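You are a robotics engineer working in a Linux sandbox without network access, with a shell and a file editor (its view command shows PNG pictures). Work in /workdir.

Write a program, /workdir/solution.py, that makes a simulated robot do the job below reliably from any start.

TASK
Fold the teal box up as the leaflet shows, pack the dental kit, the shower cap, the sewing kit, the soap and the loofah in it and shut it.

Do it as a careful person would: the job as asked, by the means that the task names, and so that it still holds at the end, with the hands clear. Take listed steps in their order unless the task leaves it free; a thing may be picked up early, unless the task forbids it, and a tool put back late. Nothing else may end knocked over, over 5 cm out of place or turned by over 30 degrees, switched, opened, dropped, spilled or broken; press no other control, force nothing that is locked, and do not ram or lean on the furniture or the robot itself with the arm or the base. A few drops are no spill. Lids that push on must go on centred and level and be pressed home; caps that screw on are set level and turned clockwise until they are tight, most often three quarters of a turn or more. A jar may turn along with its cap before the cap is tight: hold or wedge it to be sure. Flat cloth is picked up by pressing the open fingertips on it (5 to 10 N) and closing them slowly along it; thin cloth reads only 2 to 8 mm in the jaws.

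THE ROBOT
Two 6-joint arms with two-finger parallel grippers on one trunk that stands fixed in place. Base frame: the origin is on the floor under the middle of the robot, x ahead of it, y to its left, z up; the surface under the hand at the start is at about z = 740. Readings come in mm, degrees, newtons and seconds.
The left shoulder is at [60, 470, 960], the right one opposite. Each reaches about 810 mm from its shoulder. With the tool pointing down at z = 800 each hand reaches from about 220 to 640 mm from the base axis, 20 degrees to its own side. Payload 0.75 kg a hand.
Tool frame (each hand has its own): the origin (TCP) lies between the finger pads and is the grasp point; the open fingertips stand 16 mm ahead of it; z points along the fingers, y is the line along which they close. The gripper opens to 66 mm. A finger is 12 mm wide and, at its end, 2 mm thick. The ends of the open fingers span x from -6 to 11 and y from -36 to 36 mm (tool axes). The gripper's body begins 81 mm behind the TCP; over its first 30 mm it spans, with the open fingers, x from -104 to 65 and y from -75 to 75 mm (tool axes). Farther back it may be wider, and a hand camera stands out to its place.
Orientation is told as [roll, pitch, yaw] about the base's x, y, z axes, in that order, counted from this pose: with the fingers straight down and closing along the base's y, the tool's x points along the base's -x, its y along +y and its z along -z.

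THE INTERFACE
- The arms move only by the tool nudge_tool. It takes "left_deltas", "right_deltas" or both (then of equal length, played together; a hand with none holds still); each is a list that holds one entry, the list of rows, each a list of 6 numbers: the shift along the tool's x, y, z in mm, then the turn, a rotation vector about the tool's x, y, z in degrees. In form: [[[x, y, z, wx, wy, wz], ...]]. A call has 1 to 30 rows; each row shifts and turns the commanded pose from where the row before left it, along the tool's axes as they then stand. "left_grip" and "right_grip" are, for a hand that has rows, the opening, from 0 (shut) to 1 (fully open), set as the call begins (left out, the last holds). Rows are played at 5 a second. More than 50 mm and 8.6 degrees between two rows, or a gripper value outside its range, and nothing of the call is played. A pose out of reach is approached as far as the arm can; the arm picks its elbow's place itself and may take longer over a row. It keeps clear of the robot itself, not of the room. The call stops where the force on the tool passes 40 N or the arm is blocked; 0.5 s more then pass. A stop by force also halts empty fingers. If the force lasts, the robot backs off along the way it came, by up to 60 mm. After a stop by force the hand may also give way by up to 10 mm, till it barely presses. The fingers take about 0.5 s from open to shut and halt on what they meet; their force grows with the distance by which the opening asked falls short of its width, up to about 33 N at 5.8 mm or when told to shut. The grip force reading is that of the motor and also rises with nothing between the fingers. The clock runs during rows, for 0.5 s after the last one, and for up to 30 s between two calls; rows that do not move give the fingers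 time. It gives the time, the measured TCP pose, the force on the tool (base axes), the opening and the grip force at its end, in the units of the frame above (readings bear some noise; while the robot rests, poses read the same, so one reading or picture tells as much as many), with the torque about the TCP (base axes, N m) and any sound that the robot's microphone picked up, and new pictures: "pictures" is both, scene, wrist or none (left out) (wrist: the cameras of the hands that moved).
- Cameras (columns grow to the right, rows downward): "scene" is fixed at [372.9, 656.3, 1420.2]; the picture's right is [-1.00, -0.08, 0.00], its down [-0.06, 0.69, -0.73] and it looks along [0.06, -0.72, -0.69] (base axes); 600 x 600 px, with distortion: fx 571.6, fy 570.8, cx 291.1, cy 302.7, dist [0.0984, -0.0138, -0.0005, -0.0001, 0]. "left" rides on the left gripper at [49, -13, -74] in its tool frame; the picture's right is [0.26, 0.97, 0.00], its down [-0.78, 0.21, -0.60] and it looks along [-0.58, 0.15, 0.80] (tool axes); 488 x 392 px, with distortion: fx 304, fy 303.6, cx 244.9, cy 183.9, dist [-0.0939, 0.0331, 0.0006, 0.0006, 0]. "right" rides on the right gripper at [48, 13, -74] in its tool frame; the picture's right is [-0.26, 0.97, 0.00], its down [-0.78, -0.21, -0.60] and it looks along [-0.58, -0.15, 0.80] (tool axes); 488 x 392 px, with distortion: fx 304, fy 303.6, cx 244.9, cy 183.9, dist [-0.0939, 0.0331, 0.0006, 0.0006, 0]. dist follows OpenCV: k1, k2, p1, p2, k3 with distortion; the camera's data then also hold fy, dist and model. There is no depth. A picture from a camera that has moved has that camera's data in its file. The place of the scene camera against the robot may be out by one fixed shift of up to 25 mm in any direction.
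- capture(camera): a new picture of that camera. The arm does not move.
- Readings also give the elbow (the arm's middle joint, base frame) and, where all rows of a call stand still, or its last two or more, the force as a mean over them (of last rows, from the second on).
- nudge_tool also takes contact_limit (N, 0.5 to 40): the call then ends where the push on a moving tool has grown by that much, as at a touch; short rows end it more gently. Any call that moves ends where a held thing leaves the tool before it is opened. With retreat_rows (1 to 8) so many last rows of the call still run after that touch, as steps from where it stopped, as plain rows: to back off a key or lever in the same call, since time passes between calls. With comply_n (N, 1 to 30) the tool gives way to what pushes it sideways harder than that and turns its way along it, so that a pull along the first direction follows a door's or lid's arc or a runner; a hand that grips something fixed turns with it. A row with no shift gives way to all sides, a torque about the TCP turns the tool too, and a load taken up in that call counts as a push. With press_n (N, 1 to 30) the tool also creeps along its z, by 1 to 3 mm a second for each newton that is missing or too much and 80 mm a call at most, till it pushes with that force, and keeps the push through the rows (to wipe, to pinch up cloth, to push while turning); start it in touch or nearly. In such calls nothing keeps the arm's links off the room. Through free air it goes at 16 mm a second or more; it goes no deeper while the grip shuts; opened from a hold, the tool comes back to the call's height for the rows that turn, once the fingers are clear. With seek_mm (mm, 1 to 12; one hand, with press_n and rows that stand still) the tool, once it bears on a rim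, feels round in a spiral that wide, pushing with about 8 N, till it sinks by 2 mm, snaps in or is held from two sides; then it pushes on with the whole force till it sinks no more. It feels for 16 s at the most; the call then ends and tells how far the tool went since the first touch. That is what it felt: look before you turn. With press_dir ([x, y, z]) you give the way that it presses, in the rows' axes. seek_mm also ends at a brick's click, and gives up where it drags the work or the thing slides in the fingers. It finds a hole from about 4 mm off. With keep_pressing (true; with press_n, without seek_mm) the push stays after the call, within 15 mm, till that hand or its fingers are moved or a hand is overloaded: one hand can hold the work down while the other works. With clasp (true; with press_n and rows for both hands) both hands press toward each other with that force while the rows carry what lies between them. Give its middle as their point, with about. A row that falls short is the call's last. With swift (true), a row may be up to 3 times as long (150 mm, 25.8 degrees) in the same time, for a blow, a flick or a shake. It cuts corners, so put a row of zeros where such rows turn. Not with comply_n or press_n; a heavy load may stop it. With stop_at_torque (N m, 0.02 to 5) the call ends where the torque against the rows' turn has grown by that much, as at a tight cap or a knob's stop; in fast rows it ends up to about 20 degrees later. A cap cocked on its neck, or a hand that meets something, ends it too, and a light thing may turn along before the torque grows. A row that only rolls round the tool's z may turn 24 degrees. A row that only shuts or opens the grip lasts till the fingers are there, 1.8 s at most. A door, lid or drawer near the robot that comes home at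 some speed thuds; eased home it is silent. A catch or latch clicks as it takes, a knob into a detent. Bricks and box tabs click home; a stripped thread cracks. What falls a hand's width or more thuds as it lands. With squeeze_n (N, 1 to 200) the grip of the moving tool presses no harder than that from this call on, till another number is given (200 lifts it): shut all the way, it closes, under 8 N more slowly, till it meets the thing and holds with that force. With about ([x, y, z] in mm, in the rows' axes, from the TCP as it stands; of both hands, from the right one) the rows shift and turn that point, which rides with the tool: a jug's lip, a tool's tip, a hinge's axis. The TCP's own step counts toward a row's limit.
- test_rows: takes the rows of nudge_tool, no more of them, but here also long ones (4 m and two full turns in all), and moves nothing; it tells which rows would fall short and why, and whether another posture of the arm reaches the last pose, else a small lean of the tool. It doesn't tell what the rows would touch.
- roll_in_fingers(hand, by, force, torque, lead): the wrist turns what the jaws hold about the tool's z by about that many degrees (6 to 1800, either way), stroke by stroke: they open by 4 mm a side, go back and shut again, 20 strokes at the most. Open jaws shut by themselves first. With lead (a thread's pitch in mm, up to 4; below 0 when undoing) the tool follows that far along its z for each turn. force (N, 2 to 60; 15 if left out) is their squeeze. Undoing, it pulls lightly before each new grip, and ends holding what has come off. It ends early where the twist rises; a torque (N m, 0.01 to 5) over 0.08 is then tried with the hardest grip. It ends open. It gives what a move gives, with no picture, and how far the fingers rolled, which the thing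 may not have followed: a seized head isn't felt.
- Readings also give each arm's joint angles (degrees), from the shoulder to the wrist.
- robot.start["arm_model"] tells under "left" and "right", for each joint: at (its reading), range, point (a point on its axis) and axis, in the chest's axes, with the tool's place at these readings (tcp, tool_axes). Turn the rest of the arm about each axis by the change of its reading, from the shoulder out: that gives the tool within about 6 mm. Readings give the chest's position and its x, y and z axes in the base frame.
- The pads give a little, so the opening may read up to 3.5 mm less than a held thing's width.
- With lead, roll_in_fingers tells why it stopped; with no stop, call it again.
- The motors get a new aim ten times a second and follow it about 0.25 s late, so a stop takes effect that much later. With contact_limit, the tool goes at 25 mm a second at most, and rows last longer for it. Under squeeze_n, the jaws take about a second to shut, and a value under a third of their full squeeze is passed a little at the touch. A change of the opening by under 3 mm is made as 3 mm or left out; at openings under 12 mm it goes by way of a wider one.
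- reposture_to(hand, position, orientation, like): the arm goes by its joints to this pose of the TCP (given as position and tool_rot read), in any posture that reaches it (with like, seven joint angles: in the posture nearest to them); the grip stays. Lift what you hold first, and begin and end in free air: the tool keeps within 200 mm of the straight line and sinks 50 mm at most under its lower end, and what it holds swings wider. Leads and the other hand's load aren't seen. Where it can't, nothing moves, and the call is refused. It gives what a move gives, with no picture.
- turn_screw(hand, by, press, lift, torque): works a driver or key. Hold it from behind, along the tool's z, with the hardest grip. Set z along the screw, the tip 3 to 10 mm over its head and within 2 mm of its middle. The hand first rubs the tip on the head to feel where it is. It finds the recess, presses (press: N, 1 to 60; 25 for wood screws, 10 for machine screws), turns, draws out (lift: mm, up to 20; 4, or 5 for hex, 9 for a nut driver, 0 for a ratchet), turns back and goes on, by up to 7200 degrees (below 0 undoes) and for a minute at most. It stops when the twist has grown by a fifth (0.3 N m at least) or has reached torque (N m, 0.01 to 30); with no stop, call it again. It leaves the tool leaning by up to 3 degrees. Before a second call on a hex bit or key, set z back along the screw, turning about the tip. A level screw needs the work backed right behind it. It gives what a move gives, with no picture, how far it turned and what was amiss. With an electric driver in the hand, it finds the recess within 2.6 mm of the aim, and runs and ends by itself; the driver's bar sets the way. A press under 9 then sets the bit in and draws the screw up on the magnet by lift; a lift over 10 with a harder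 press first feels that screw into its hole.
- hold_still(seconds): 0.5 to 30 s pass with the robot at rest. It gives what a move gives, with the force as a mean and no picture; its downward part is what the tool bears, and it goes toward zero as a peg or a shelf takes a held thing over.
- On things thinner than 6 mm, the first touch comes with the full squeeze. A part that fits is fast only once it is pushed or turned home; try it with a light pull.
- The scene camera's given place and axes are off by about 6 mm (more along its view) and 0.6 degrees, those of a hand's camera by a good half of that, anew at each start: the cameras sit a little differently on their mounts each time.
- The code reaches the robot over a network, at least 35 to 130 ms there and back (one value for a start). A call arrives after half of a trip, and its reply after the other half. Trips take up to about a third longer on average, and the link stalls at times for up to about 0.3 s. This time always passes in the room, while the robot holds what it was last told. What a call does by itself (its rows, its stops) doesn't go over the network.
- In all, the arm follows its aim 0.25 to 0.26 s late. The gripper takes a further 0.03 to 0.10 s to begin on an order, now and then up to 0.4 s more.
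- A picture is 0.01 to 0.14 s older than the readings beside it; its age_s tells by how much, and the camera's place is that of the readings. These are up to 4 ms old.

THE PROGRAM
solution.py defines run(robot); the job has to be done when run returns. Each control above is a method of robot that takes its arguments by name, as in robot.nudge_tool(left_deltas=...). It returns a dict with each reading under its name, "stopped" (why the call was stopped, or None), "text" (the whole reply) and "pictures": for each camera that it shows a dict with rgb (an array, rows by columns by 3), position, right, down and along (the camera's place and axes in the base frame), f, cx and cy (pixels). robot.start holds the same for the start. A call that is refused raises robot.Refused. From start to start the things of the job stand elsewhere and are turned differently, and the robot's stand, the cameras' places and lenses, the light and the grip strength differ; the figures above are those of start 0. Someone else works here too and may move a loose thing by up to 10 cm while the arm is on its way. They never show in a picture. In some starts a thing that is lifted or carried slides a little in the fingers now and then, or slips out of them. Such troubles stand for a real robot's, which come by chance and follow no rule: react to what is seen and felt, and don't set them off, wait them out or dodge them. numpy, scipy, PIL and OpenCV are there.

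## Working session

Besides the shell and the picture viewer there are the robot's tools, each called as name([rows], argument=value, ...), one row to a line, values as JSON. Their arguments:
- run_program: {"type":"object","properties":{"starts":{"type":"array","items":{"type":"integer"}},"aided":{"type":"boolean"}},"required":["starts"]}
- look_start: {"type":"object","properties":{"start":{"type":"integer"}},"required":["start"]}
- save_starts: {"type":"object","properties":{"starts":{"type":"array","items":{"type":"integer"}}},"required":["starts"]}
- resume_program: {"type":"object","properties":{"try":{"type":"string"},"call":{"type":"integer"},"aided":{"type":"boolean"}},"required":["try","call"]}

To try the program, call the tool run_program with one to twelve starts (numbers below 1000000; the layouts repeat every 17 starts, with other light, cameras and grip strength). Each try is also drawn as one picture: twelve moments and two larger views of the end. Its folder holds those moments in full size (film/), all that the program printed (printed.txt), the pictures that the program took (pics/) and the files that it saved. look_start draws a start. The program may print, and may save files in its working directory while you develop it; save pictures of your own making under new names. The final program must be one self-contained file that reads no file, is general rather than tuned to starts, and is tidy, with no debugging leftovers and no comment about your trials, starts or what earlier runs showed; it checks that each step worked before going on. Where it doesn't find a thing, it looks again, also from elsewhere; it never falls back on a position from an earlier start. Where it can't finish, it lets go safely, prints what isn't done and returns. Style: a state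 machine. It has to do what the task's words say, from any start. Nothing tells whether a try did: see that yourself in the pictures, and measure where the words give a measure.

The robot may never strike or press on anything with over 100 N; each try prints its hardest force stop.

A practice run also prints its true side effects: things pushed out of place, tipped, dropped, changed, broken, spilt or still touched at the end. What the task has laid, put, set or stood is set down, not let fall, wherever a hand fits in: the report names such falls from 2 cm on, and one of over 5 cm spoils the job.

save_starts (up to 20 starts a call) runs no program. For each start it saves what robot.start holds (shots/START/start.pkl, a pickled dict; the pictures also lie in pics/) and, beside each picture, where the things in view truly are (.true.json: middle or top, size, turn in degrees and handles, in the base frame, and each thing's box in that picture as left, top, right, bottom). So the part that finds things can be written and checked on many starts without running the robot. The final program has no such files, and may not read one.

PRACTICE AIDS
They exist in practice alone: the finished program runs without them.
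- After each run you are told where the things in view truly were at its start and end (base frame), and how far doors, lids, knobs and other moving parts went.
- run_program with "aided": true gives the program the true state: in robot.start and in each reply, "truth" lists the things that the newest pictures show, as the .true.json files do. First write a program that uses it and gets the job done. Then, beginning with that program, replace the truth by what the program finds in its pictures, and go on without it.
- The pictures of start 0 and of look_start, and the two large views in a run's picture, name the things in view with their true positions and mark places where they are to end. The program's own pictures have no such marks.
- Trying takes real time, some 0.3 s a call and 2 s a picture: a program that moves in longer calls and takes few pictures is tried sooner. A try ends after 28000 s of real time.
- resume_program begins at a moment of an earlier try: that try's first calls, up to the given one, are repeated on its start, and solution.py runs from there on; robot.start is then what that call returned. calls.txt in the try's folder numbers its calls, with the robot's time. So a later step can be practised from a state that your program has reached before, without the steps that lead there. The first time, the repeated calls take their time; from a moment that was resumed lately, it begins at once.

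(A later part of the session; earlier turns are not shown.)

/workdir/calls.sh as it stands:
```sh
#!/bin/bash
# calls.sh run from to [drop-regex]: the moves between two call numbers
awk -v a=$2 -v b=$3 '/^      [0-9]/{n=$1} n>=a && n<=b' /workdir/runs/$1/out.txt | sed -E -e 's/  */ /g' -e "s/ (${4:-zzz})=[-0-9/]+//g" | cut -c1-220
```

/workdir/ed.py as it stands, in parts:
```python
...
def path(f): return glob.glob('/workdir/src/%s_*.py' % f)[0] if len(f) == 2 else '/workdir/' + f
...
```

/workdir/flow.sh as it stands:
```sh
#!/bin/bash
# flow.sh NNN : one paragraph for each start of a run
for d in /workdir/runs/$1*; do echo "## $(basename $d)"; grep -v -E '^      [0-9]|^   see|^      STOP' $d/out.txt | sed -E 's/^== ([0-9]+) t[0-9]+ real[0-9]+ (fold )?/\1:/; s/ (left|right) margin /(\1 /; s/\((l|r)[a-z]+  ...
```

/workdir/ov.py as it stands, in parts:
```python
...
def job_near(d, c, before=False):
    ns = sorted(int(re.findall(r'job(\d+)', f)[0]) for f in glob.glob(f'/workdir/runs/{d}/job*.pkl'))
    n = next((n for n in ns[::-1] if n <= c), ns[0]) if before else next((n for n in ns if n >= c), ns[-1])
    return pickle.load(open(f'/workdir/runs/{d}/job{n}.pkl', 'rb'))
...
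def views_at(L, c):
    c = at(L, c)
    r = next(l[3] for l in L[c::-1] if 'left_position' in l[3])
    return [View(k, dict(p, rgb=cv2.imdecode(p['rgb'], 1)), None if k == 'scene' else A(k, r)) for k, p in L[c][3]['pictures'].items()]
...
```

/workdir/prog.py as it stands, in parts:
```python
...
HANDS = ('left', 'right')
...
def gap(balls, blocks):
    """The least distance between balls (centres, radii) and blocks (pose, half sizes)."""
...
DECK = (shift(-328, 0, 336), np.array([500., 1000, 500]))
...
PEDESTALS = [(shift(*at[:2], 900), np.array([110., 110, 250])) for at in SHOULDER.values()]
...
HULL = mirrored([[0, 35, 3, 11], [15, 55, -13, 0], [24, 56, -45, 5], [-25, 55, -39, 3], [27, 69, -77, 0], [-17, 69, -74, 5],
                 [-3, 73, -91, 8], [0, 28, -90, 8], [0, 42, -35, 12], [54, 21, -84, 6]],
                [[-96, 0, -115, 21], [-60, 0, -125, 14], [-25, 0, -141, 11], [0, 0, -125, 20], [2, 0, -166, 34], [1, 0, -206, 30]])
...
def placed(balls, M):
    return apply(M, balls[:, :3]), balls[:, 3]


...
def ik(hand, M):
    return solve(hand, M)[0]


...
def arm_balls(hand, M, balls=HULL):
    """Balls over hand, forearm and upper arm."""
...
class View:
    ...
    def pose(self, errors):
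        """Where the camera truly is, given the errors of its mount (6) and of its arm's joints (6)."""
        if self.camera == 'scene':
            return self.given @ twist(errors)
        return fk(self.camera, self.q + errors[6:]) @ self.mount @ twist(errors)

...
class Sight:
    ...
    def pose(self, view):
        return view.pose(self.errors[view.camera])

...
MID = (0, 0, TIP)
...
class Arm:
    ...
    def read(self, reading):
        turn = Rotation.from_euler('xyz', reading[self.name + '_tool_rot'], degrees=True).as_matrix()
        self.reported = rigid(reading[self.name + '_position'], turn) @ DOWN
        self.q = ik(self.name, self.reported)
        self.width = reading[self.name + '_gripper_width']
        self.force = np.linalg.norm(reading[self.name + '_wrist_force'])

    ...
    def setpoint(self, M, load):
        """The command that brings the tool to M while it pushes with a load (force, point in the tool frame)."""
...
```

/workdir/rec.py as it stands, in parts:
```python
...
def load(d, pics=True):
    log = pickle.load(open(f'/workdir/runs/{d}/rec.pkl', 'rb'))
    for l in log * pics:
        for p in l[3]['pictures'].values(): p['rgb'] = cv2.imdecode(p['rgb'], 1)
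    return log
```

run_program(starts=[1,3,5,16], aided=true)

```text
start 1: the program ran to its end; ended at 1064 s after 613 calls; force stops 0; side effects: none; picture: runs/077_start1/film.png
truly, at the start (base frame, mm): teal box middle [349.0, 67.0, 741.0], turned -27.0 degrees; dental kit middle [275.0, -440.0, 758.0], turned 158.0 degrees; teal box inside top [350.0, 69.0, 743.0], turned -27.0 degrees; shower cap middle [350.0, -382.0, 758.0], turned 158.0 degrees; sewing kit middle [261.0, -346.0, 756.0], turned 158.0 degrees; soap middle [383.0, -300.0, 757.0], turned 158.0 degrees; loofah middle [293.0, -265.0, 759.0], turned 158.0 degrees; teal box front wall middle [299.0, -33.0, 741.0], turned to -0.0 degrees (shut 90.0, open 0.0); teal box wall top middle [286.0, -59.0, 741.0], turned to -0.0 degrees (shut 90.0, open 0.0); teal box inner wall middle [273.0, -84.0, 741.0], turned to -0.0 degrees (shut 90.0, open 0.0); teal box left front ear middle [185.0, 23.0, 741.0], turned to -0.0 degrees (shut 90.0, open 0.0); teal box right front ear middle [412.0, -90.0, 741.0], turned to -0.0 degrees (shut 90.0, open 0.0); teal box left side middle [235.0, 124.0, 741.0], turned to 0.0 degrees (shut 90.0, open 0.0); sundries board middle [309.0, -355.0, 744.0], turned 158.0 degrees; teal box right side middle [463.0, 10.0, 741.0], turned to 0.0 degrees (shut 90.0, open 0.0); teal box back wall middle [399.0, 167.0, 741.0], turned to -0.0 degrees (shut 90.0, open 0.0)
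truly, at the end (base frame, mm): teal box middle [331.0, 90.0, 741.0], turned 172.0 degrees; dental kit middle [323.0, 35.0, 753.0], turned -8.0 degrees; teal box inside top [330.0, 89.0, 743.0], turned 172.0 degrees; shower cap middle [300.0, 143.0, 753.0], turned -8.0 degrees; sewing kit middle [368.0, 69.0, 751.0], turned -8.0 degrees; soap middle [293.0, 81.0, 752.0], turned -8.0 degrees; loofah middle [294.0, -265.0, 759.0], turned 158.0 degrees; teal box lid flap middle [294.0, -175.0, 876.0], turned to 59.5 degrees (shut 90.0, open 0.0); sundries board middle [309.0, -355.0, 744.0], turned 158.0 degrees; teal box lid middle [303.0, -107.0, 812.0], turned to -1.1 degrees (shut 90.0, open 0.0); teal box left lid wing middle [400.0, -113.0, 830.0], turned to 91.7 degrees (shut 90.0, open 0.0); teal box right lid wing middle [211.0, -87.0, 830.0], turned to 97.7 degrees (shut 90.0, open 0.0); teal box back wall middle [316.0, -17.0, 755.0], turned to 32.7 degrees (shut 90.0, open 0.0); teal box left back ear middle [391.0, -3.0, 767.0], turned to 88.3 degrees (shut 90.0, open 0.0); teal box right back ear middle [247.0, 17.0, 767.0], turned to 87.6 degrees (shut 90.0, open 0.0); teal box wall top middle [342.0, 173.0, 792.0], turned to 90.8 degrees (shut 90.0, open 0.0)
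truly, parts that move: teal box front wall turns from 90 (shut) to 0 (open) degrees: -0 at the start, -0 to 90.5 on the way, 89.4 at the end; teal box wall top turns from 90 (shut) to 0 (open) degrees: -0 at the start, -0 to 112 on the way, 90.8 at the end; teal box inner wall turns from 90 (shut) to 0 (open) degrees: -0 at the start, -0 to 109.6 on the way, 88.4 at the end; teal box left front ear turns from 90 (shut) to 0 (open) degrees: -0 at the start, -26.7 to 162.1 on the way, 89.6 at the end; teal box right front ear turns from 90 (shut) to 0 (open) degrees: -0 at the start, -78.3 to 160.9 on the way, 89.6 at the end; teal box left side turns from 90 (shut) to 0 (open) degrees: 0 at the start, 0 to 152.6 on the way, 89.9 at the end; teal box right side turns from 90 (shut) to 0 (open) degrees: 0 at the start, 0 to 161 on the way, 89.9 at the end; teal box back wall turns from 90 (shut) to 0 (open) degrees: -0 at the start, -1.3 to 91.3 on the way, 32.7 at the end

start 3: the program ran to its end; ended at 280 s after 184 calls; force stops 1, the hardest at 40 N; side effects: none; picture: runs/077_start3/film.png
truly, at the start (base frame, mm): teal box middle [317.0, 129.0, 741.0], turned 52.0 degrees; dental kit middle [612.0, -200.0, 758.0], turned -136.0 degrees; teal box inside top [316.0, 130.0, 743.0], turned 52.0 degrees; shower cap middle [589.0, -108.0, 758.0], turned -136.0 degrees; sewing kit middle [520.0, -175.0, 756.0], turned -136.0 degrees; soap middle [527.0, -45.0, 757.0], turned -136.0 degrees; loofah middle [459.0, -112.0, 759.0], turned -136.0 degrees; teal box front wall middle [406.0, 60.0, 741.0], turned to -0.0 degrees (shut 90.0, open 0.0); teal box wall top middle [429.0, 42.0, 741.0], turned to -0.0 degrees (shut 90.0, open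 0.0); teal box left side middle [239.0, 28.0, 741.0], turned to 0.0 degrees (shut 90.0, open 0.0); teal box inner wall middle [451.0, 25.0, 741.0], turned to -0.0 degrees (shut 90.0, open 0.0); teal box left front ear middle [328.0, -41.0, 741.0], turned to -0.0 degrees (shut 90.0, open 0.0); teal box right side middle [395.0, 229.0, 741.0], turned to 0.0 degrees (shut 90.0, open 0.0); teal box back wall middle [228.0, 198.0, 741.0], turned to -0.0 degrees (shut 90.0, open 0.0); teal box right front ear middle [484.0, 160.0, 741.0], turned to -0.0 degrees (shut 90.0, open 0.0); teal box right back ear middle [307.0, 298.0, 741.0], turned to 0.0 degrees (shut 90.0, open 0.0)
truly, at the end (base frame, mm): teal box middle [359.0, 166.0, 742.0], turned 75.0 degrees; dental kit middle [612.0, -200.0, 758.0], turned -136.0 degrees; teal box inside top [358.0, 167.0, 743.0], turned 75.0 degrees; shower cap middle [589.0, -108.0, 758.0], turned -136.0 degrees; sewing kit middle [520.0, -175.0, 756.0], turned -136.0 degrees; soap middle [527.0, -45.0, 757.0], turned -136.0 degrees; loofah middle [459.0, -112.0, 759.0], turned -136.0 degrees; teal box left front ear middle [431.0, 23.0, 767.0], turned to -40.8 degrees (shut 90.0, open 0.0); teal box left side middle [334.0, 68.0, 767.0], turned to 90.0 degrees (shut 90.0, open 0.0); teal box back wall middle [251.0, 195.0, 741.0], turned to -0.0 degrees (shut 90.0, open 0.0); teal box left back ear middle [227.0, 77.0, 767.0], turned to -40.9 degrees (shut 90.0, open 0.0); teal box front wall middle [468.0, 138.0, 742.0], turned to 0.0 degrees (shut 90.0, open 0.0); teal box wall top middle [496.0, 131.0, 742.0], turned to 0.0 degrees (shut 90.0, open 0.0); teal box right side middle [385.0, 266.0, 767.0], turned to 87.9 degrees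 (shut 90.0, open 0.0); teal box inner wall middle [523.0, 124.0, 742.0], turned to 0.0 degrees (shut 90.0, open 0.0); teal box right back ear middle [286.0, 309.0, 766.0], turned to -36.3 degrees (shut 90.0, open 0.0)
truly, parts that move: teal box front wall turns from 90 (shut) to 0 (open) degrees: -0 at the start, -0 to 0.1 on the way, 0 at the end; teal box wall top turns from 90 (shut) to 0 (open) degrees: -0 at the start, -0 to -0 on the way, 0 at the end; teal box left side turns from 90 (shut) to 0 (open) degrees: 0 at the start, 0 to 160.9 on the way, 90 at the end; teal box inner wall turns from 90 (shut) to 0 (open) degrees: -0 at the start, -0 to -0 on the way, 0 at the end; teal box left front ear turns from 90 (shut) to 0 (open) degrees: -0 at the start, -78 to 0.1 on the way, -40.8 at the end; teal box right side turns from 90 (shut) to 0 (open) degrees: 0 at the start, 0 to 160.7 on the way, 87.9 at the end; teal box back wall turns from 90 (shut) to 0 (open) degrees: -0 at the start, -0 to -0 on the way, -0 at the end; teal box right front ear turns from 90 (shut) to 0 (open) degrees: -0 at the start, -76.5 to 157.1 on the way, 88.9 at the end

start 5: the program ran to its end; ended at 1111 s after 653 calls; force stops 1, the hardest at 44 N; side effects: none; picture: runs/077_start5/film.png
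truly, at the start (base frame, mm): teal box middle [270.0, 149.0, 741.0], turned 43.0 degrees; dental kit middle [604.0, -157.0, 758.0], turned -137.0 degrees; teal box inside top [268.0, 150.0, 743.0], turned 43.0 degrees; shower cap middle [584.0, -64.0, 758.0], turned -137.0 degrees; sewing kit middle [513.0, -129.0, 756.0], turned -137.0 degrees; soap middle [524.0, 1.0, 757.0], turned -137.0 degrees; loofah middle [453.0, -64.0, 759.0], turned -137.0 degrees; sundries board middle [542.0, -89.0, 744.0], turned -137.0 degrees; teal box inner wall middle [384.0, 24.0, 741.0], turned to -0.0 degrees (shut 90.0, open 0.0); teal box left front ear middle [252.0, -20.0, 741.0], turned to -0.0 degrees (shut 90.0, open 0.0); teal box wall top middle [365.0, 45.0, 741.0], turned to -0.0 degrees (shut 90.0, open 0.0); teal box front wall middle [345.0, 66.0, 741.0], turned to -0.0 degrees (shut 90.0, open 0.0); teal box left side middle [176.0, 63.0, 741.0], turned to -0.0 degrees (shut 90.0, open 0.0); teal box back wall middle [194.0, 232.0, 741.0], turned to -0.0 degrees (shut 90.0, open 0.0); teal box right side middle [363.0, 235.0, 741.0], turned to 0.0 degrees (shut 90.0, open 0.0); teal box right front ear middle [439.0, 152.0, 741.0], turned to -0.0 degrees (shut 90.0, open 0.0)
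truly, at the end (base frame, mm): teal box middle [349.0, 105.0, 741.0], turned -57.0 degrees; welcome box leaflet middle [546.0, 454.0, 873.0], turned -41.0 degrees; teal box left lid wing middle [301.0, 187.0, 770.0], turned to 96.6 degrees (shut 90.0, open 0.0); teal box left side middle [293.0, 190.0, 767.0], turned to 90.2 degrees (shut 90.0, open 0.0); teal box back wall middle [422.0, 153.0, 767.0], turned to 87.7 degrees (shut 90.0, open 0.0); teal box lid middle [355.0, 109.0, 790.0], turned to 93.9 degrees (shut 90.0, open 0.0)
truly, parts that move: teal box inner wall turns from 90 (shut) to 0 (open) degrees: -0 at the start, -0 to 109.4 on the way, 84.5 at the end; teal box left front ear turns from 90 (shut) to 0 (open) degrees: -0 at the start, -77.7 to 162 on the way, 89.6 at the end; teal box wall top turns from 90 (shut) to 0 (open) degrees: -0 at the start, -0 to 114.3 on the way, 94.8 at the end; teal box front wall turns from 90 (shut) to 0 (open) degrees: -0 at the start, -0 to 90.6 on the way, 89.5 at the end; teal box left side turns from 90 (shut) to 0 (open) degrees: -0 at the start, -0 to 160.8 on the way, 90.2 at the end; teal box back wall turns from 90 (shut) to 0 (open) degrees: -0 at the start, -0.2 to 91.3 on the way, 87.7 at the end; teal box right side turns from 90 (shut) to 0 (open) degrees: 0 at the start, 0 to 160.9 on the way, 89.8 at the end; teal box right front ear turns from 90 (shut) to 0 (open) degrees: -0 at the start, -77.1 to 159.8 on the way, 89.6 at the end

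start 16: the program ran to its end; ended at 1050 s after 643 calls; force stops 1, the hardest at 46 N; side effects: none; picture: runs/077_start16/film.png
truly, at the start (base frame, mm): teal box middle [304.0, 206.0, 741.0], turned 80.0 degrees; dental kit middle [636.0, -20.0, 758.0], turned -68.0 degrees; teal box inside top [303.0, 206.0, 743.0], turned 80.0 degrees; shower cap middle [542.0, -7.0, 758.0], turned -68.0 degrees; sewing kit middle [579.0, -96.0, 756.0], turned -68.0 degrees; soap middle [461.0, -41.0, 757.0], turned -68.0 degrees; loofah middle [497.0, -130.0, 759.0], turned -68.0 degrees; teal box left side middle [282.0, 80.0, 741.0], turned to 0.0 degrees (shut 90.0, open 0.0); teal box front wall middle [415.0, 186.0, 741.0], turned to -0.0 degrees (shut 90.0, open 0.0); teal box left front ear middle [393.0, 61.0, 741.0], turned to -0.0 degrees (shut 90.0, open 0.0); teal box wall top middle [443.0, 181.0, 741.0], turned to -0.0 degrees (shut 90.0, open 0.0); teal box back wall middle [194.0, 225.0, 741.0], turned to -0.0 degrees (shut 90.0, open 0.0); teal box left back ear middle [172.0, 100.0, 741.0], turned to 0.0 degrees (shut 90.0, open 0.0); teal box inner wall middle [471.0, 176.0, 741.0], turned to -0.0 degrees (shut 90.0, open 0.0); teal box right side middle [327.0, 331.0, 741.0], turned to 0.0 degrees (shut 90.0, open 0.0); sundries board middle [551.0, -56.0, 744.0], turned -68.0 degrees
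truly, at the end (base frame, mm): welcome box leaflet middle [449.0, 533.0, 873.0], turned -41.0 degrees; teal box left lid wing middle [286.0, 187.0, 771.0], turned to 96.4 degrees (shut 90.0, open 0.0); teal box left side middle [278.0, 190.0, 767.0], turned to 90.1 degrees (shut 90.0, open 0.0); teal box back wall middle [410.0, 167.0, 767.0], turned to 87.6 degrees (shut 90.0, open 0.0); teal box lid middle [348.0, 116.0, 791.0], turned to 93.7 degrees (shut 90.0, open 0.0)
truly, parts that move: teal box left side turns from 90 (shut) to 0 (open) degrees: 0 at the start, 0 to 161.1 on the way, 90.1 at the end; teal box front wall turns from 90 (shut) to 0 (open) degrees: -0 at the start, -0 to 90.5 on the way, 89.5 at the end; teal box left front ear turns from 90 (shut) to 0 (open) degrees: -0 at the start, -78.8 to 164.8 on the way, 89.6 at the end; teal box wall top turns from 90 (shut) to 0 (open) degrees: -0 at the start, -0 to 111.8 on the way, 94.9 at the end; teal box back wall turns from 90 (shut) to 0 (open) degrees: -0 at the start, -3.5 to 90.5 on the way, 87.6 at the end; teal box left back ear turns from 90 (shut) to 0 (open) degrees: 0 at the start, -78.7 to 158.7 on the way, 89.5 at the end; teal box inner wall turns from 90 (shut) to 0 (open) degrees: -0 at the start, -0 to 109.2 on the way, 84.3 at the end; teal box right side turns from 90 (shut) to 0 (open) degrees: 0 at the start, 0 to 160.9 on the way, 89.9 at the end
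```

```bash
cd /workdir && ./flow.sh 077; tail -n +7 dream.txt
```

```text
## 077_start1
0:survey 24:mv 37:right(r27) 67:mv 80:left(l28) 113:left(l28) 139:rfe(l28) 162:lfe(l28) 186:lbe(l15) 210:mv 222:rbe(l28) 248:front(l28) 280:inner(l28) 313:tabs(l28) 328:back(l28) 356:lwing(r28) 388:flap(r28) 416:mv 428:rwing(l28) 460:set_out 472:pack 492:pack 499:pack 518:pack 538:pack 558:pack 565:pack 571:pack 577:pack 583:pack 589:pack 596:pack 603:pack 609:pack Trouble: packing the loofah keeps failing GAVE UP == end 613 t1064 real1689 ['back', 'dental kit', 'flap', 'front', 'inner', 'left', 'lbe', 'lfe', 'lwing', 'right', 'rbe', 'rfe', 'rwing', 'sewing kit', 'shower  
## 077_start16
0:survey 26:right(l28) 60:mv 72:left(r28) 103:rfe(l20) 128:lfe(l14) 153:mv 165:rbe(l26) 189:lbe(l17) 214:mv 238:front(l28) 270:inner(l28) 305:tabs(l28) 320:mv 332:back(l22) 360:lwing(l26) 392:flap(r28) 421:mv 433:rwing(r27) 464:set_out 477:pack 477:set_out 489:pack 509:pack 528:pack 549:pack 571:pack 592:pack 612:shut(l17) 642:finish The box is folded, packed and shut. == end 643 t1050 real1740 ['back', 'dental kit', 'flap', 'front', 'inner', 'left', 'lbe', 'lfe', 'lwing', 'loofah', 'right', 'rbe', 'rfe', 'rwing', 'sewing kit' 
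## 077_start3
0:survey 23:right(l28) 56:mv 68:left(r28) 99:rfe(l28) 124:lfe(l12) Trouble: out of reach 135:review 139:lfe(l13) Trouble: out of reach 151:review 156:lfe(l13) Trouble: out of reach 167:review 171:lfe(l13) Trouble: out of reach == end 184 t280 real469 ['left', 'right', 'rfe'] 
## 077_start5
0:survey 25:right(l28) 57:mv 70:left(r24) 102:rfe(l25) 127:mv 127:make_room 147:mv 162:lfe(l28) 187:rbe(l18) 214:lbe(l28) 241:front(l28) 274:inner(l28) 312:tabs(l28) 329:mv 341:back(l28) 369:lwing(r26) 400:flap(r22) 430:mv 442:rwing(l28) 473:set_out 486:put_board_back 506:pack 528:pack 550:pack 570:pack 591:pack 591:set_out 604:pack 624:shut(l17) 652:finish The box is folded, packed and shut. == end 653 t1111 real1786 ['back', 'dental kit', 'flap', 'front', 'inner', 'left', 'lbe', 'lfe', 'lwing', 'loofah', 'right', 'rbe', 'rfe', 'rwing', 'sewing kit' 
2 r:L28 ->[274 194 43  0] board[ 83 -86] push:r30 left0 l> ->[386 98 61  0] l:R28 rfe:L22 lfe:R28 lbe:R13 l> ->[354 50 13  0] rbe:L28 f:R28 i:R28 t:R28 b:R28 l> ->[546 -78 37 36] rw:L28 lw:R28 f:L28 l> =>[322 34 -17] board[-83 86] push:r30 left0 de:l36~ de:l24 se:r24 sh:r12 so:r0 lo:r0 s:L17 | DONE sim 776 calls 415 pics 171 cpu 126 low 13
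8 r:L28 l> ->[351 190 80  0] l:R28 ->[351 190 80  0] board[ 70 -98] push:r30 left1 l> ->[399 110 152  0] rfe:L28 lfe:L20 rbe:L21 l> ->[351 46 158  0] lbe:R28 f:L28 i:L28 t:L28 l> ->[399 222 170  0] b:L28 f:R28 l> ->[319 302 206 36] rw:R28 lw:L28 l> =>[303 110 266] board[-69 97] push:r30 left1 l> =>[303 110 278] l> =>[351 94 308] de:l38~ de:l0 se:r24 sh:r24 lo:r0 so:r24 s:L17 | DONE sim 821 calls 441 pics 191 cpu 212 low 16
9 r:L13 ->[312 274 55  0] board[ 78 -92] push:l30 left0 l> ->[392 162 79  0] l:R28 rfe:L20 lfe:L17 lbe:L13 l> ->[408 130 157  0] rbe:L28 f:L28 i:L28 t:L28 l> ->[376 66 25  0] b:R28 l> ->[520 -30 49 36] rw:L28 lw:R22 f:L28 l> =>[392 162 25] board[-77 91] push:r42 left0 l> =>[408 178 25] l> =>[408 194 25] l> =>[408 210 25] l> =>[408 194 25] l> =>[408 210 25] l> =>[408 194 25] TROUBLE(moving the box for packing keeps failing) | FAIL sim 659 calls 372 pics 157 cpu 302 low 13
13 r:L28 ->[307 138 56  0] TROUBLE(no room can be made) | FAIL sim 45 calls 30 pics 10 cpu 23 low 34
12 drag:l0 ->[312 242 80  0] r:L24 ->[312 242 80  0] board[ 51 -109] push:l30 left0 l> ->[360 162 170  0] l:L28 rfe:L28 lfe:L28 lbe:L28 l> ->[424 146 134  0] rbe:L26 f:L28 i:L28 t:L28 l> ->[376 258 170  0] b:L28 f:R28 l> ->[312 290 212 36] rw:R28 lw:L28 l> =>[328 290 200] board[-51 108] push:r42 left0 l> =>[328 290 194] l> =>[328 290 200] l> =>[328 290 194] l> =>[328 290 200] l> =>[328 290 194] l> =>[328 290 200] TROUBLE(moving the box for packing keeps failing) | FAIL sim 664 calls 378 pics 160 cpu 326 low 18
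14 r:L28 ->[302 229 54  0] board[ 11 -119] push:l30 left0 l> ->[366 181 162  0] l:L28 rfe:L28 lfe:L28 lbe:L27 l> ->[414 117 138  0] rbe:L28 f:L28 i:L28 t:L28 l> ->[382 213 162  0] b:L28 lw:R16 f:R15 l> ->[510 197 126 36] rw:L27 l> =>[334 85 -12] board[-11 120] push:r15 left0 de:l24 se:r48 sh:r24 lo:r24 so:r0 s:L17 | DONE sim 784 calls 414 pics 169 cpu 180 low 12
0 drag:l0 ->[330 115 -4  0] r:L28 l> ->[378 179 170  0] l:L28 rfe:L28 lfe:L28 rbe:L23 lbe:L28 f:L28 i:L28 t:L28 b:L28 lw:R28 f:R25 l> ->[474 259 164 36] rw:L28 l> =>[314 115 176] de:r0 sh:r24 se:r12 so:r24 lo:r36 l> ->[330  3 206  0] s:R17 | DONE sim 720 calls 387 pics 155 cpu 180 low 15
1 drag:l0 ->[301 19 -27  0] r:R28 l> ->[429 211 -15  0] l:L21 rfe:L19 lfe:L28 rbe:L25 lbe:L28 l> ->[333 35  3  0] f:R28 i:R28 t:R28 b:R28 l> ->[525 35 81 36] rw:L28 lw:R28 l> ->[413 -77  9 36] f:L28 r> =>[381 -77  9] de:r0 sh:r0 se:r0 so:r0 lo:r0 l> ->[381 19 -27  0] s:L17 | DONE sim 753 calls 401 pics 165 cpu 198 low 18
4 r:L28 l:R27 lfe:R28 rbe:L28 l> ->[389 62 -28  0] rfe:R28 lbe:L28 f:R28 i:R19 t:L28 l> ->[373 -2 -10  0] b:R28 l> ->[501 -98 26 36] rw:L28 lw:R28 f:L28 l> =>[341 -34 -34] de:r0 sh:r0 se:r0 so:r0 lo:r0 s:L20 | DONE sim 694 calls 372 pics 152 cpu 163 low 19
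7 r:L27 l> ->[363 210 179  0] l:L28 rfe:L28 lfe:L28 rbe:L27 lbe:L28 f:L19 i:L18 t:L28 b:L28 f:R28 l> ->[507 146 143 36] rw:L28 lw:R28 l> =>[395 50 155] de:r0 sh:r12 se:r12 so:r24 lo:r24 r> ->[315 -30 185  0] s:R17 | DONE sim 708 calls 380 pics 152 cpu 149 low 15
15 r:L27 l:R12 lfe:R28 rbe:L28 l> ->[429  2 -25  0] rfe:R28 lbe:L28 f:R28 i:R28 t:R28 b:R14 l> ->[ 509 -126  35  36] rw:L28 lw:R28 f:L28 r> =>[429 -94 11] de:r0 sh:r0 se:r0 so:r0 lo:r0 l> ->[477 50 -37  0] s:L17 | DONE sim 726 calls 382 pics 152 cpu 141 low 7
```

View /workdir/runs/077_start5/film.png

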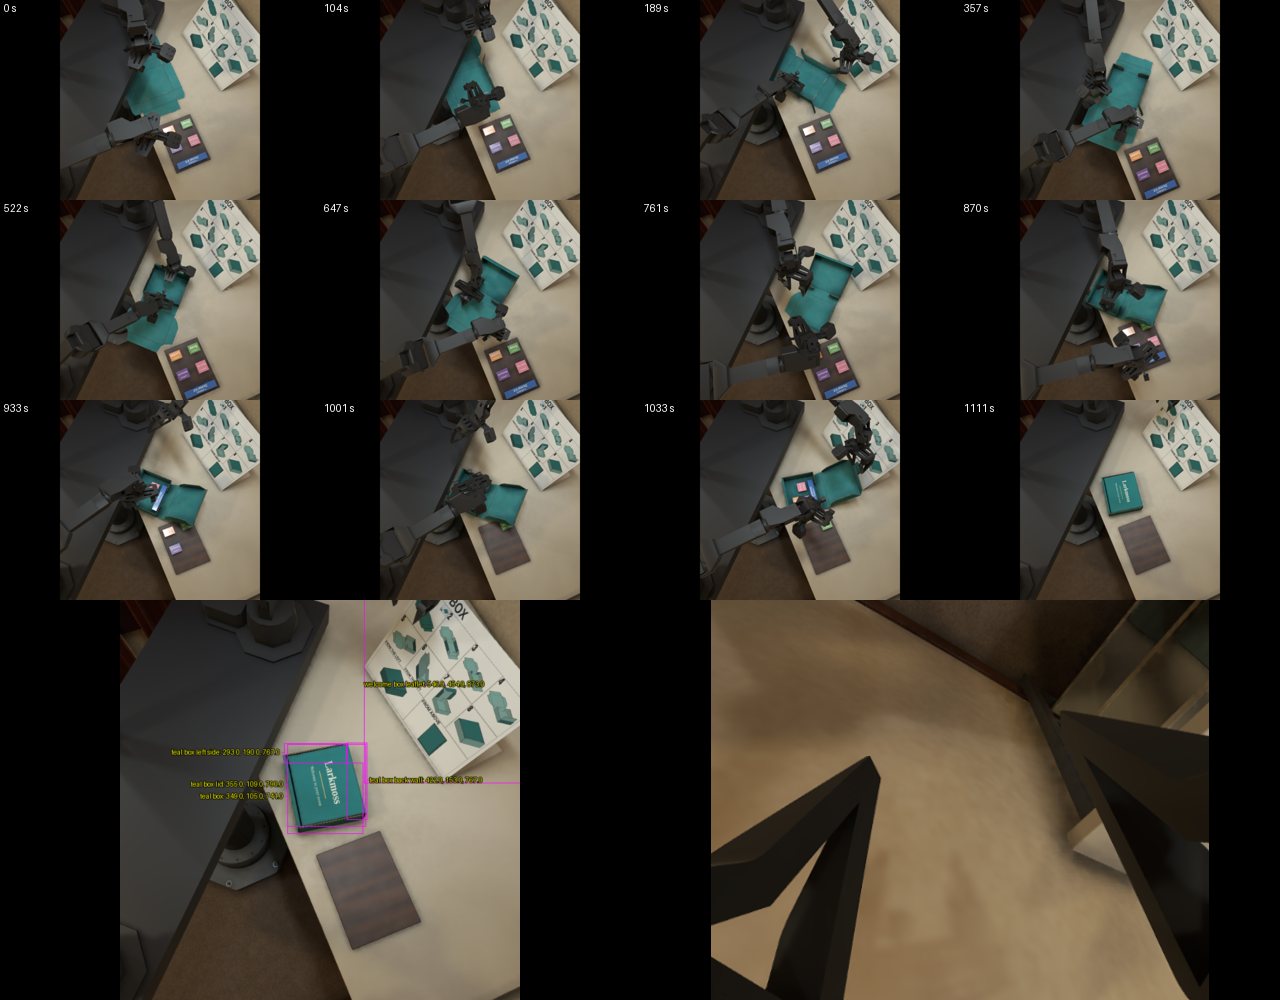

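```bash
cd /workdir; cp prog.py good077.py; ./calls.sh 077_start1 490 500 | grep -E 'see [0-9]+ [^b]|==' | cut -c1-150; ./calls.sh 077_start1 558 590 | grep -E 'see [0-9]+ [^b]|==' | cut -c1-150;  ./calls.sh 077_start3 124 135 'rbe|lbe|R|L' | cut -c1-150; python3 - <<'E'
import rec
L=rec.load('077_start3',False)
for l in L[124:136]:
    if 'out of reach' in l[3]['text']: print(l[0],[x for x in l[3]['text'].split('\n') if 'reach' in x], l[3]['left_position'], l[3]['right_position'],l[3]['left_joint angles'],l[3]['right_joint angles'])
E
python3 ov.py 077_start1 565 571 577
```

```text
 see 496 shower cap True [ 353. -383.9 748. -21.2] ('err', array([ 3. , -1.9]), np.float64(0.8), 758.0, 0)
 see 499 shower cap True [ 344.5 -353. 748. -18.9] ('err', array([4.5, 0. ]), np.float64(0.1), 758.0, 0)
== 499 t880 real1465 pack
 see 503 shower cap True [ 343.9 -354.3 748. -19.3] ('err', array([ 3.9, -1.3]), np.float64(-0.3), 758.0, 0)
 see 562 loofah True [ 296.5 -266.5 748. -21.6] ('err', array([ 2.5, -1.5]), np.float64(0.4), 759.0, 0)
 see 565 loofah False [ 296.5 -266.5 748. -21.6] ('err', array([ 2.5, -1.5]), np.float64(0.4), 759.0, 0)
== 565 t993 real1605 pack
 see 569 loofah True [ 296.1 -266.2 748. -22.9] ('err', array([ 2.1, -1.2]), np.float64(-0.9), 759.0, 0)
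 see 571 loofah False [ 296.1 -266.2 748. -22.9] ('err', array([ 2.1, -1.2]), np.float64(-0.9), 759.0, 0)
== 571 t1002 real1616 pack
 see 575 loofah True [ 295.9 -266. 748. -21.2] ('err', array([ 1.9, -1. ]), np.float64(0.8), 759.0, 0)
 see 577 loofah False [ 295.9 -266. 748. -21.2] ('err', array([ 1.9, -1. ]), np.float64(0.8), 759.0, 0)
== 577 t1011 real1627 pack
 see 581 loofah True [ 296. -266.1 748. -22.5] ('err', array([ 2. , -1.1]), np.float64(-0.5), 759.0, 0)
 see 583 loofah False [ 296. -266.1 748. -22.5] ('err', array([ 2. , -1.1]), np.float64(-0.5), 759.0, 0)
== 583 t1020 real1638 pack
 see 587 loofah True [ 296.1 -266.2 748. -23. ] ('err', array([ 2.1, -1.2]), np.float64(-1.0), 759.0, 0)
 see 589 loofah False [ 296.1 -266.2 748. -23. ] ('err', array([ 2.1, -1.2]), np.float64(-1.0), 759.0, 0)
== 589 t1029 real1649 pack
 see 593 loofah True [ 296.1 -266.2 748. -22.9] ('err', array([ 2.1, -1.2]), np.float64(-0.9), 759.0, 0)
 125 L[-115 -117 87] e[0 3 2] F[7 10 0] g60 R[-75 116 36] e[0 1 2] F[-8 1 1] g0 367,176,742/76/0 lfe=-41
 see 128 box [370.7 179.3 74.8 0. ] err [3.7 3.3] -1.2 tilt 0 moved 7 rfe=87/89 lfe=-46/-41
 129 R[-74 116 7] e[1 1 2] F[-15 2 2] g0 367,176,742/76/0 lfe=-41
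 STOP out of reach
 130 R[-72 115 6] e[0 0 0] F[5 -1 1] g0 367,176,742/76/0 lfe=-41
Trouble: out of reach
 131 L[-121 -117 86] e[1 2 -1] F[-5 -8 -3] g66 367,176,742/76/0 lfe=-41
 132 L[-121 -118 111] e[0 1 -4] F[0 0 -4] g66 367,176,742/76/0 lfe=-41
 133 R[-74 117 7] e[-1 1 1] F[-3 1 -3] g14 367,176,742/76/0 lfe=-41
 134 R[-73 116 118] e[0 1 3] F[2 1 -5] g14 367,176,742/76/0 lfe=-41
== 135 t226 real389 review
130 ["right hand out of reach, approached as far as the arm can: row 1 (row 1: the arm would meet the robot's body; short by 9.0 mm and 1.0 degrees)"] [453.0, 41.9, 840.8] [237.3, 144.1, 759.3] [47.8, 46.7, 0.0, 59.7, -1.2, 63.7, -163.7] [69.5, 65.0, 0.0, 41.8, 16.6, 58.4, 122.1]
```

View /workdir/v/a.png

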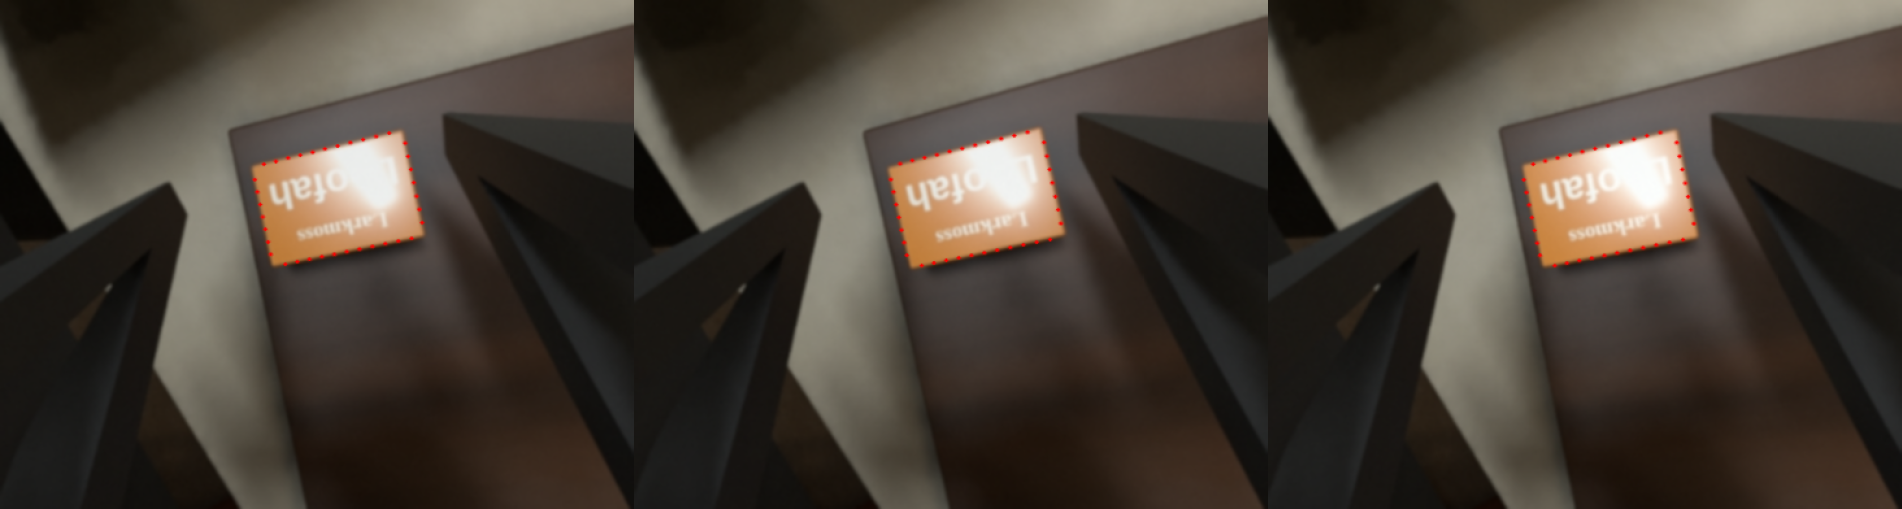

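```bash
cd /workdir && cat > /tmp/a.py <<'E'
import sys; sys.path.insert(0,'/workdir')
import rec, ov, devjob, glob, os
from tv import *
for d in sorted(os.path.basename(f) for f in glob.glob('runs/07[67]*')):
    J=ov.job_near(d,0); print(d,*[J['sight'].errors[h][6:] for h in HANDS])
L=rec.load('077_start3',False); J=ov.job_near('077_start3',124); a=J['hands'].arm['right']; a.read(L[129][3]); M=a.pose()
def parts(M): return [round(float(gap(placed(HULL,M),[b])),1) for b in (DECK,*PEDESTALS)], round(float(gap(arm_balls('right',M),[DECK])),1), ik('right',M)
print('true',parts(M)); print('read',parts(a.reported)); a.last=a.q
for f in (0,5,15): print(f,parts(a.setpoint(M,np.array([0,0,-f,*MID]))))
v=ov.views_at(rec.load('077_start1',False),565)[0]; hsv=cv2.cvtColor(v.rgb,cv2.COLOR_RGB2HSV)
for p in ((215,190),(260,185),(300,180),(315,160),(305,112),(240,125),(330,200),(250,90),(150,150),(400,50)): print(p,hsv[p[1],p[0]]*[1,100,1],end=' ')
E
python3 /tmp/a.py; grep -c "out of reach" runs/07[67]*/out.txt runs/06[67]*/out.txt
```

```text
076_start0 [-1.   0.1  0.1  1.6 -1.1 -1.3] [-0.8 -0.4  0.5  0.9  1.5 -1.1]
076_start1 [ 0.7 -0.1  0.2 -1.5 -0.7 -0.4] [ 0.9  0.   0.1 -2.4 -1.7 -1.7]
076_start15 [ 0.1 -0.1 -0.   0.5  3.3 -3.3] [ 0.6  0.3 -0.6 -1.1  2.9  0.9]
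076_start2 [ 0.6 -0.   0.1 -1.8 -2.5  2.5] [ 0.2  0.3 -0.  -0.5 -2.9  3.7]
077_start1 [ 0.6 -0.3  0.2 -1.5 -0.7 -0.5] [ 0.9 -0.2  0.4 -2.3 -1.6 -1.9]
077_start16 [ 1.4 -0.1  0.2 -2.4 -0.3  2.8] [ 0.  -0.3 -0.2  0.8 -0.7 -3.4]
077_start3 [-1.3  0.1 -0.2  1.7 -1.3  1. ] [-1.1 -0.3 -0.1  0.9  2.7 -0.6]
077_start5 [-0.9  0.1 -0.4  2.1  0.6 -0.7] [ 0.8  0.   0.3 -2.7 -0.3 -1.5]
true ([12.7, 99.0, 99.0], 12.7, array([ 68.4,  64.7,  41.7,  17.3,  61.9, 121.8]))
read ([3.4, 99.0, 99.0], 3.4, array([ 69.5,  64.9,  41.7,  16.4,  59.1, 122.4]))
0 ([9.8, 99.0, 99.0], 9.8, array([ 69.4,  62.8,  41. ,  16.6,  59.3, 122.2]))
5 ([9.2, 99.0, 99.0], 9.2, array([ 69.4,  63.5,  41.4,  16.3,  59.5, 122.2]))
15 ([4.5, 99.0, 99.0], 4.5, array([ 69.4,  64.9,  42.2,  15.6,  59.8, 122.2]))
(215, 190) [ 29.8  67.8 189.4] (260, 185) [ 27.1  51.8 202.6] (300, 180) [ 25.8  42.5 206.5] (315, 160) [ 24.9  33.7 214.2] (305, 112) [ 25.3  23.4 223. ] (240, 125) [ 25.5  26.5 223.3] (330, 200) [19.7 15.  80.7] (250, 90) [11.1  8.  96.7] (150, 150) [ 47.1  12.  143.7] (400, 50) [16.2 20.9 87.5] runs/076_start0/out.txt:0
runs/076_start1/out.txt:0
runs/076_start15/out.txt:0
runs/076_start2/out.txt:0
runs/077_start1/out.txt:0
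runs/077_start16/out.txt:0
runs/077_start3/out.txt:8
runs/077_start5/out.txt:0
runs/066_start0/out.txt:0
runs/066_start15/out.txt:0
runs/066_start2/out.txt:0
runs/066_start4/out.txt:0
runs/067_start0/out.txt:0
runs/067_start15/out.txt:0
runs/067_start4/out.txt:0
runs/067_start7/out.txt:0
```

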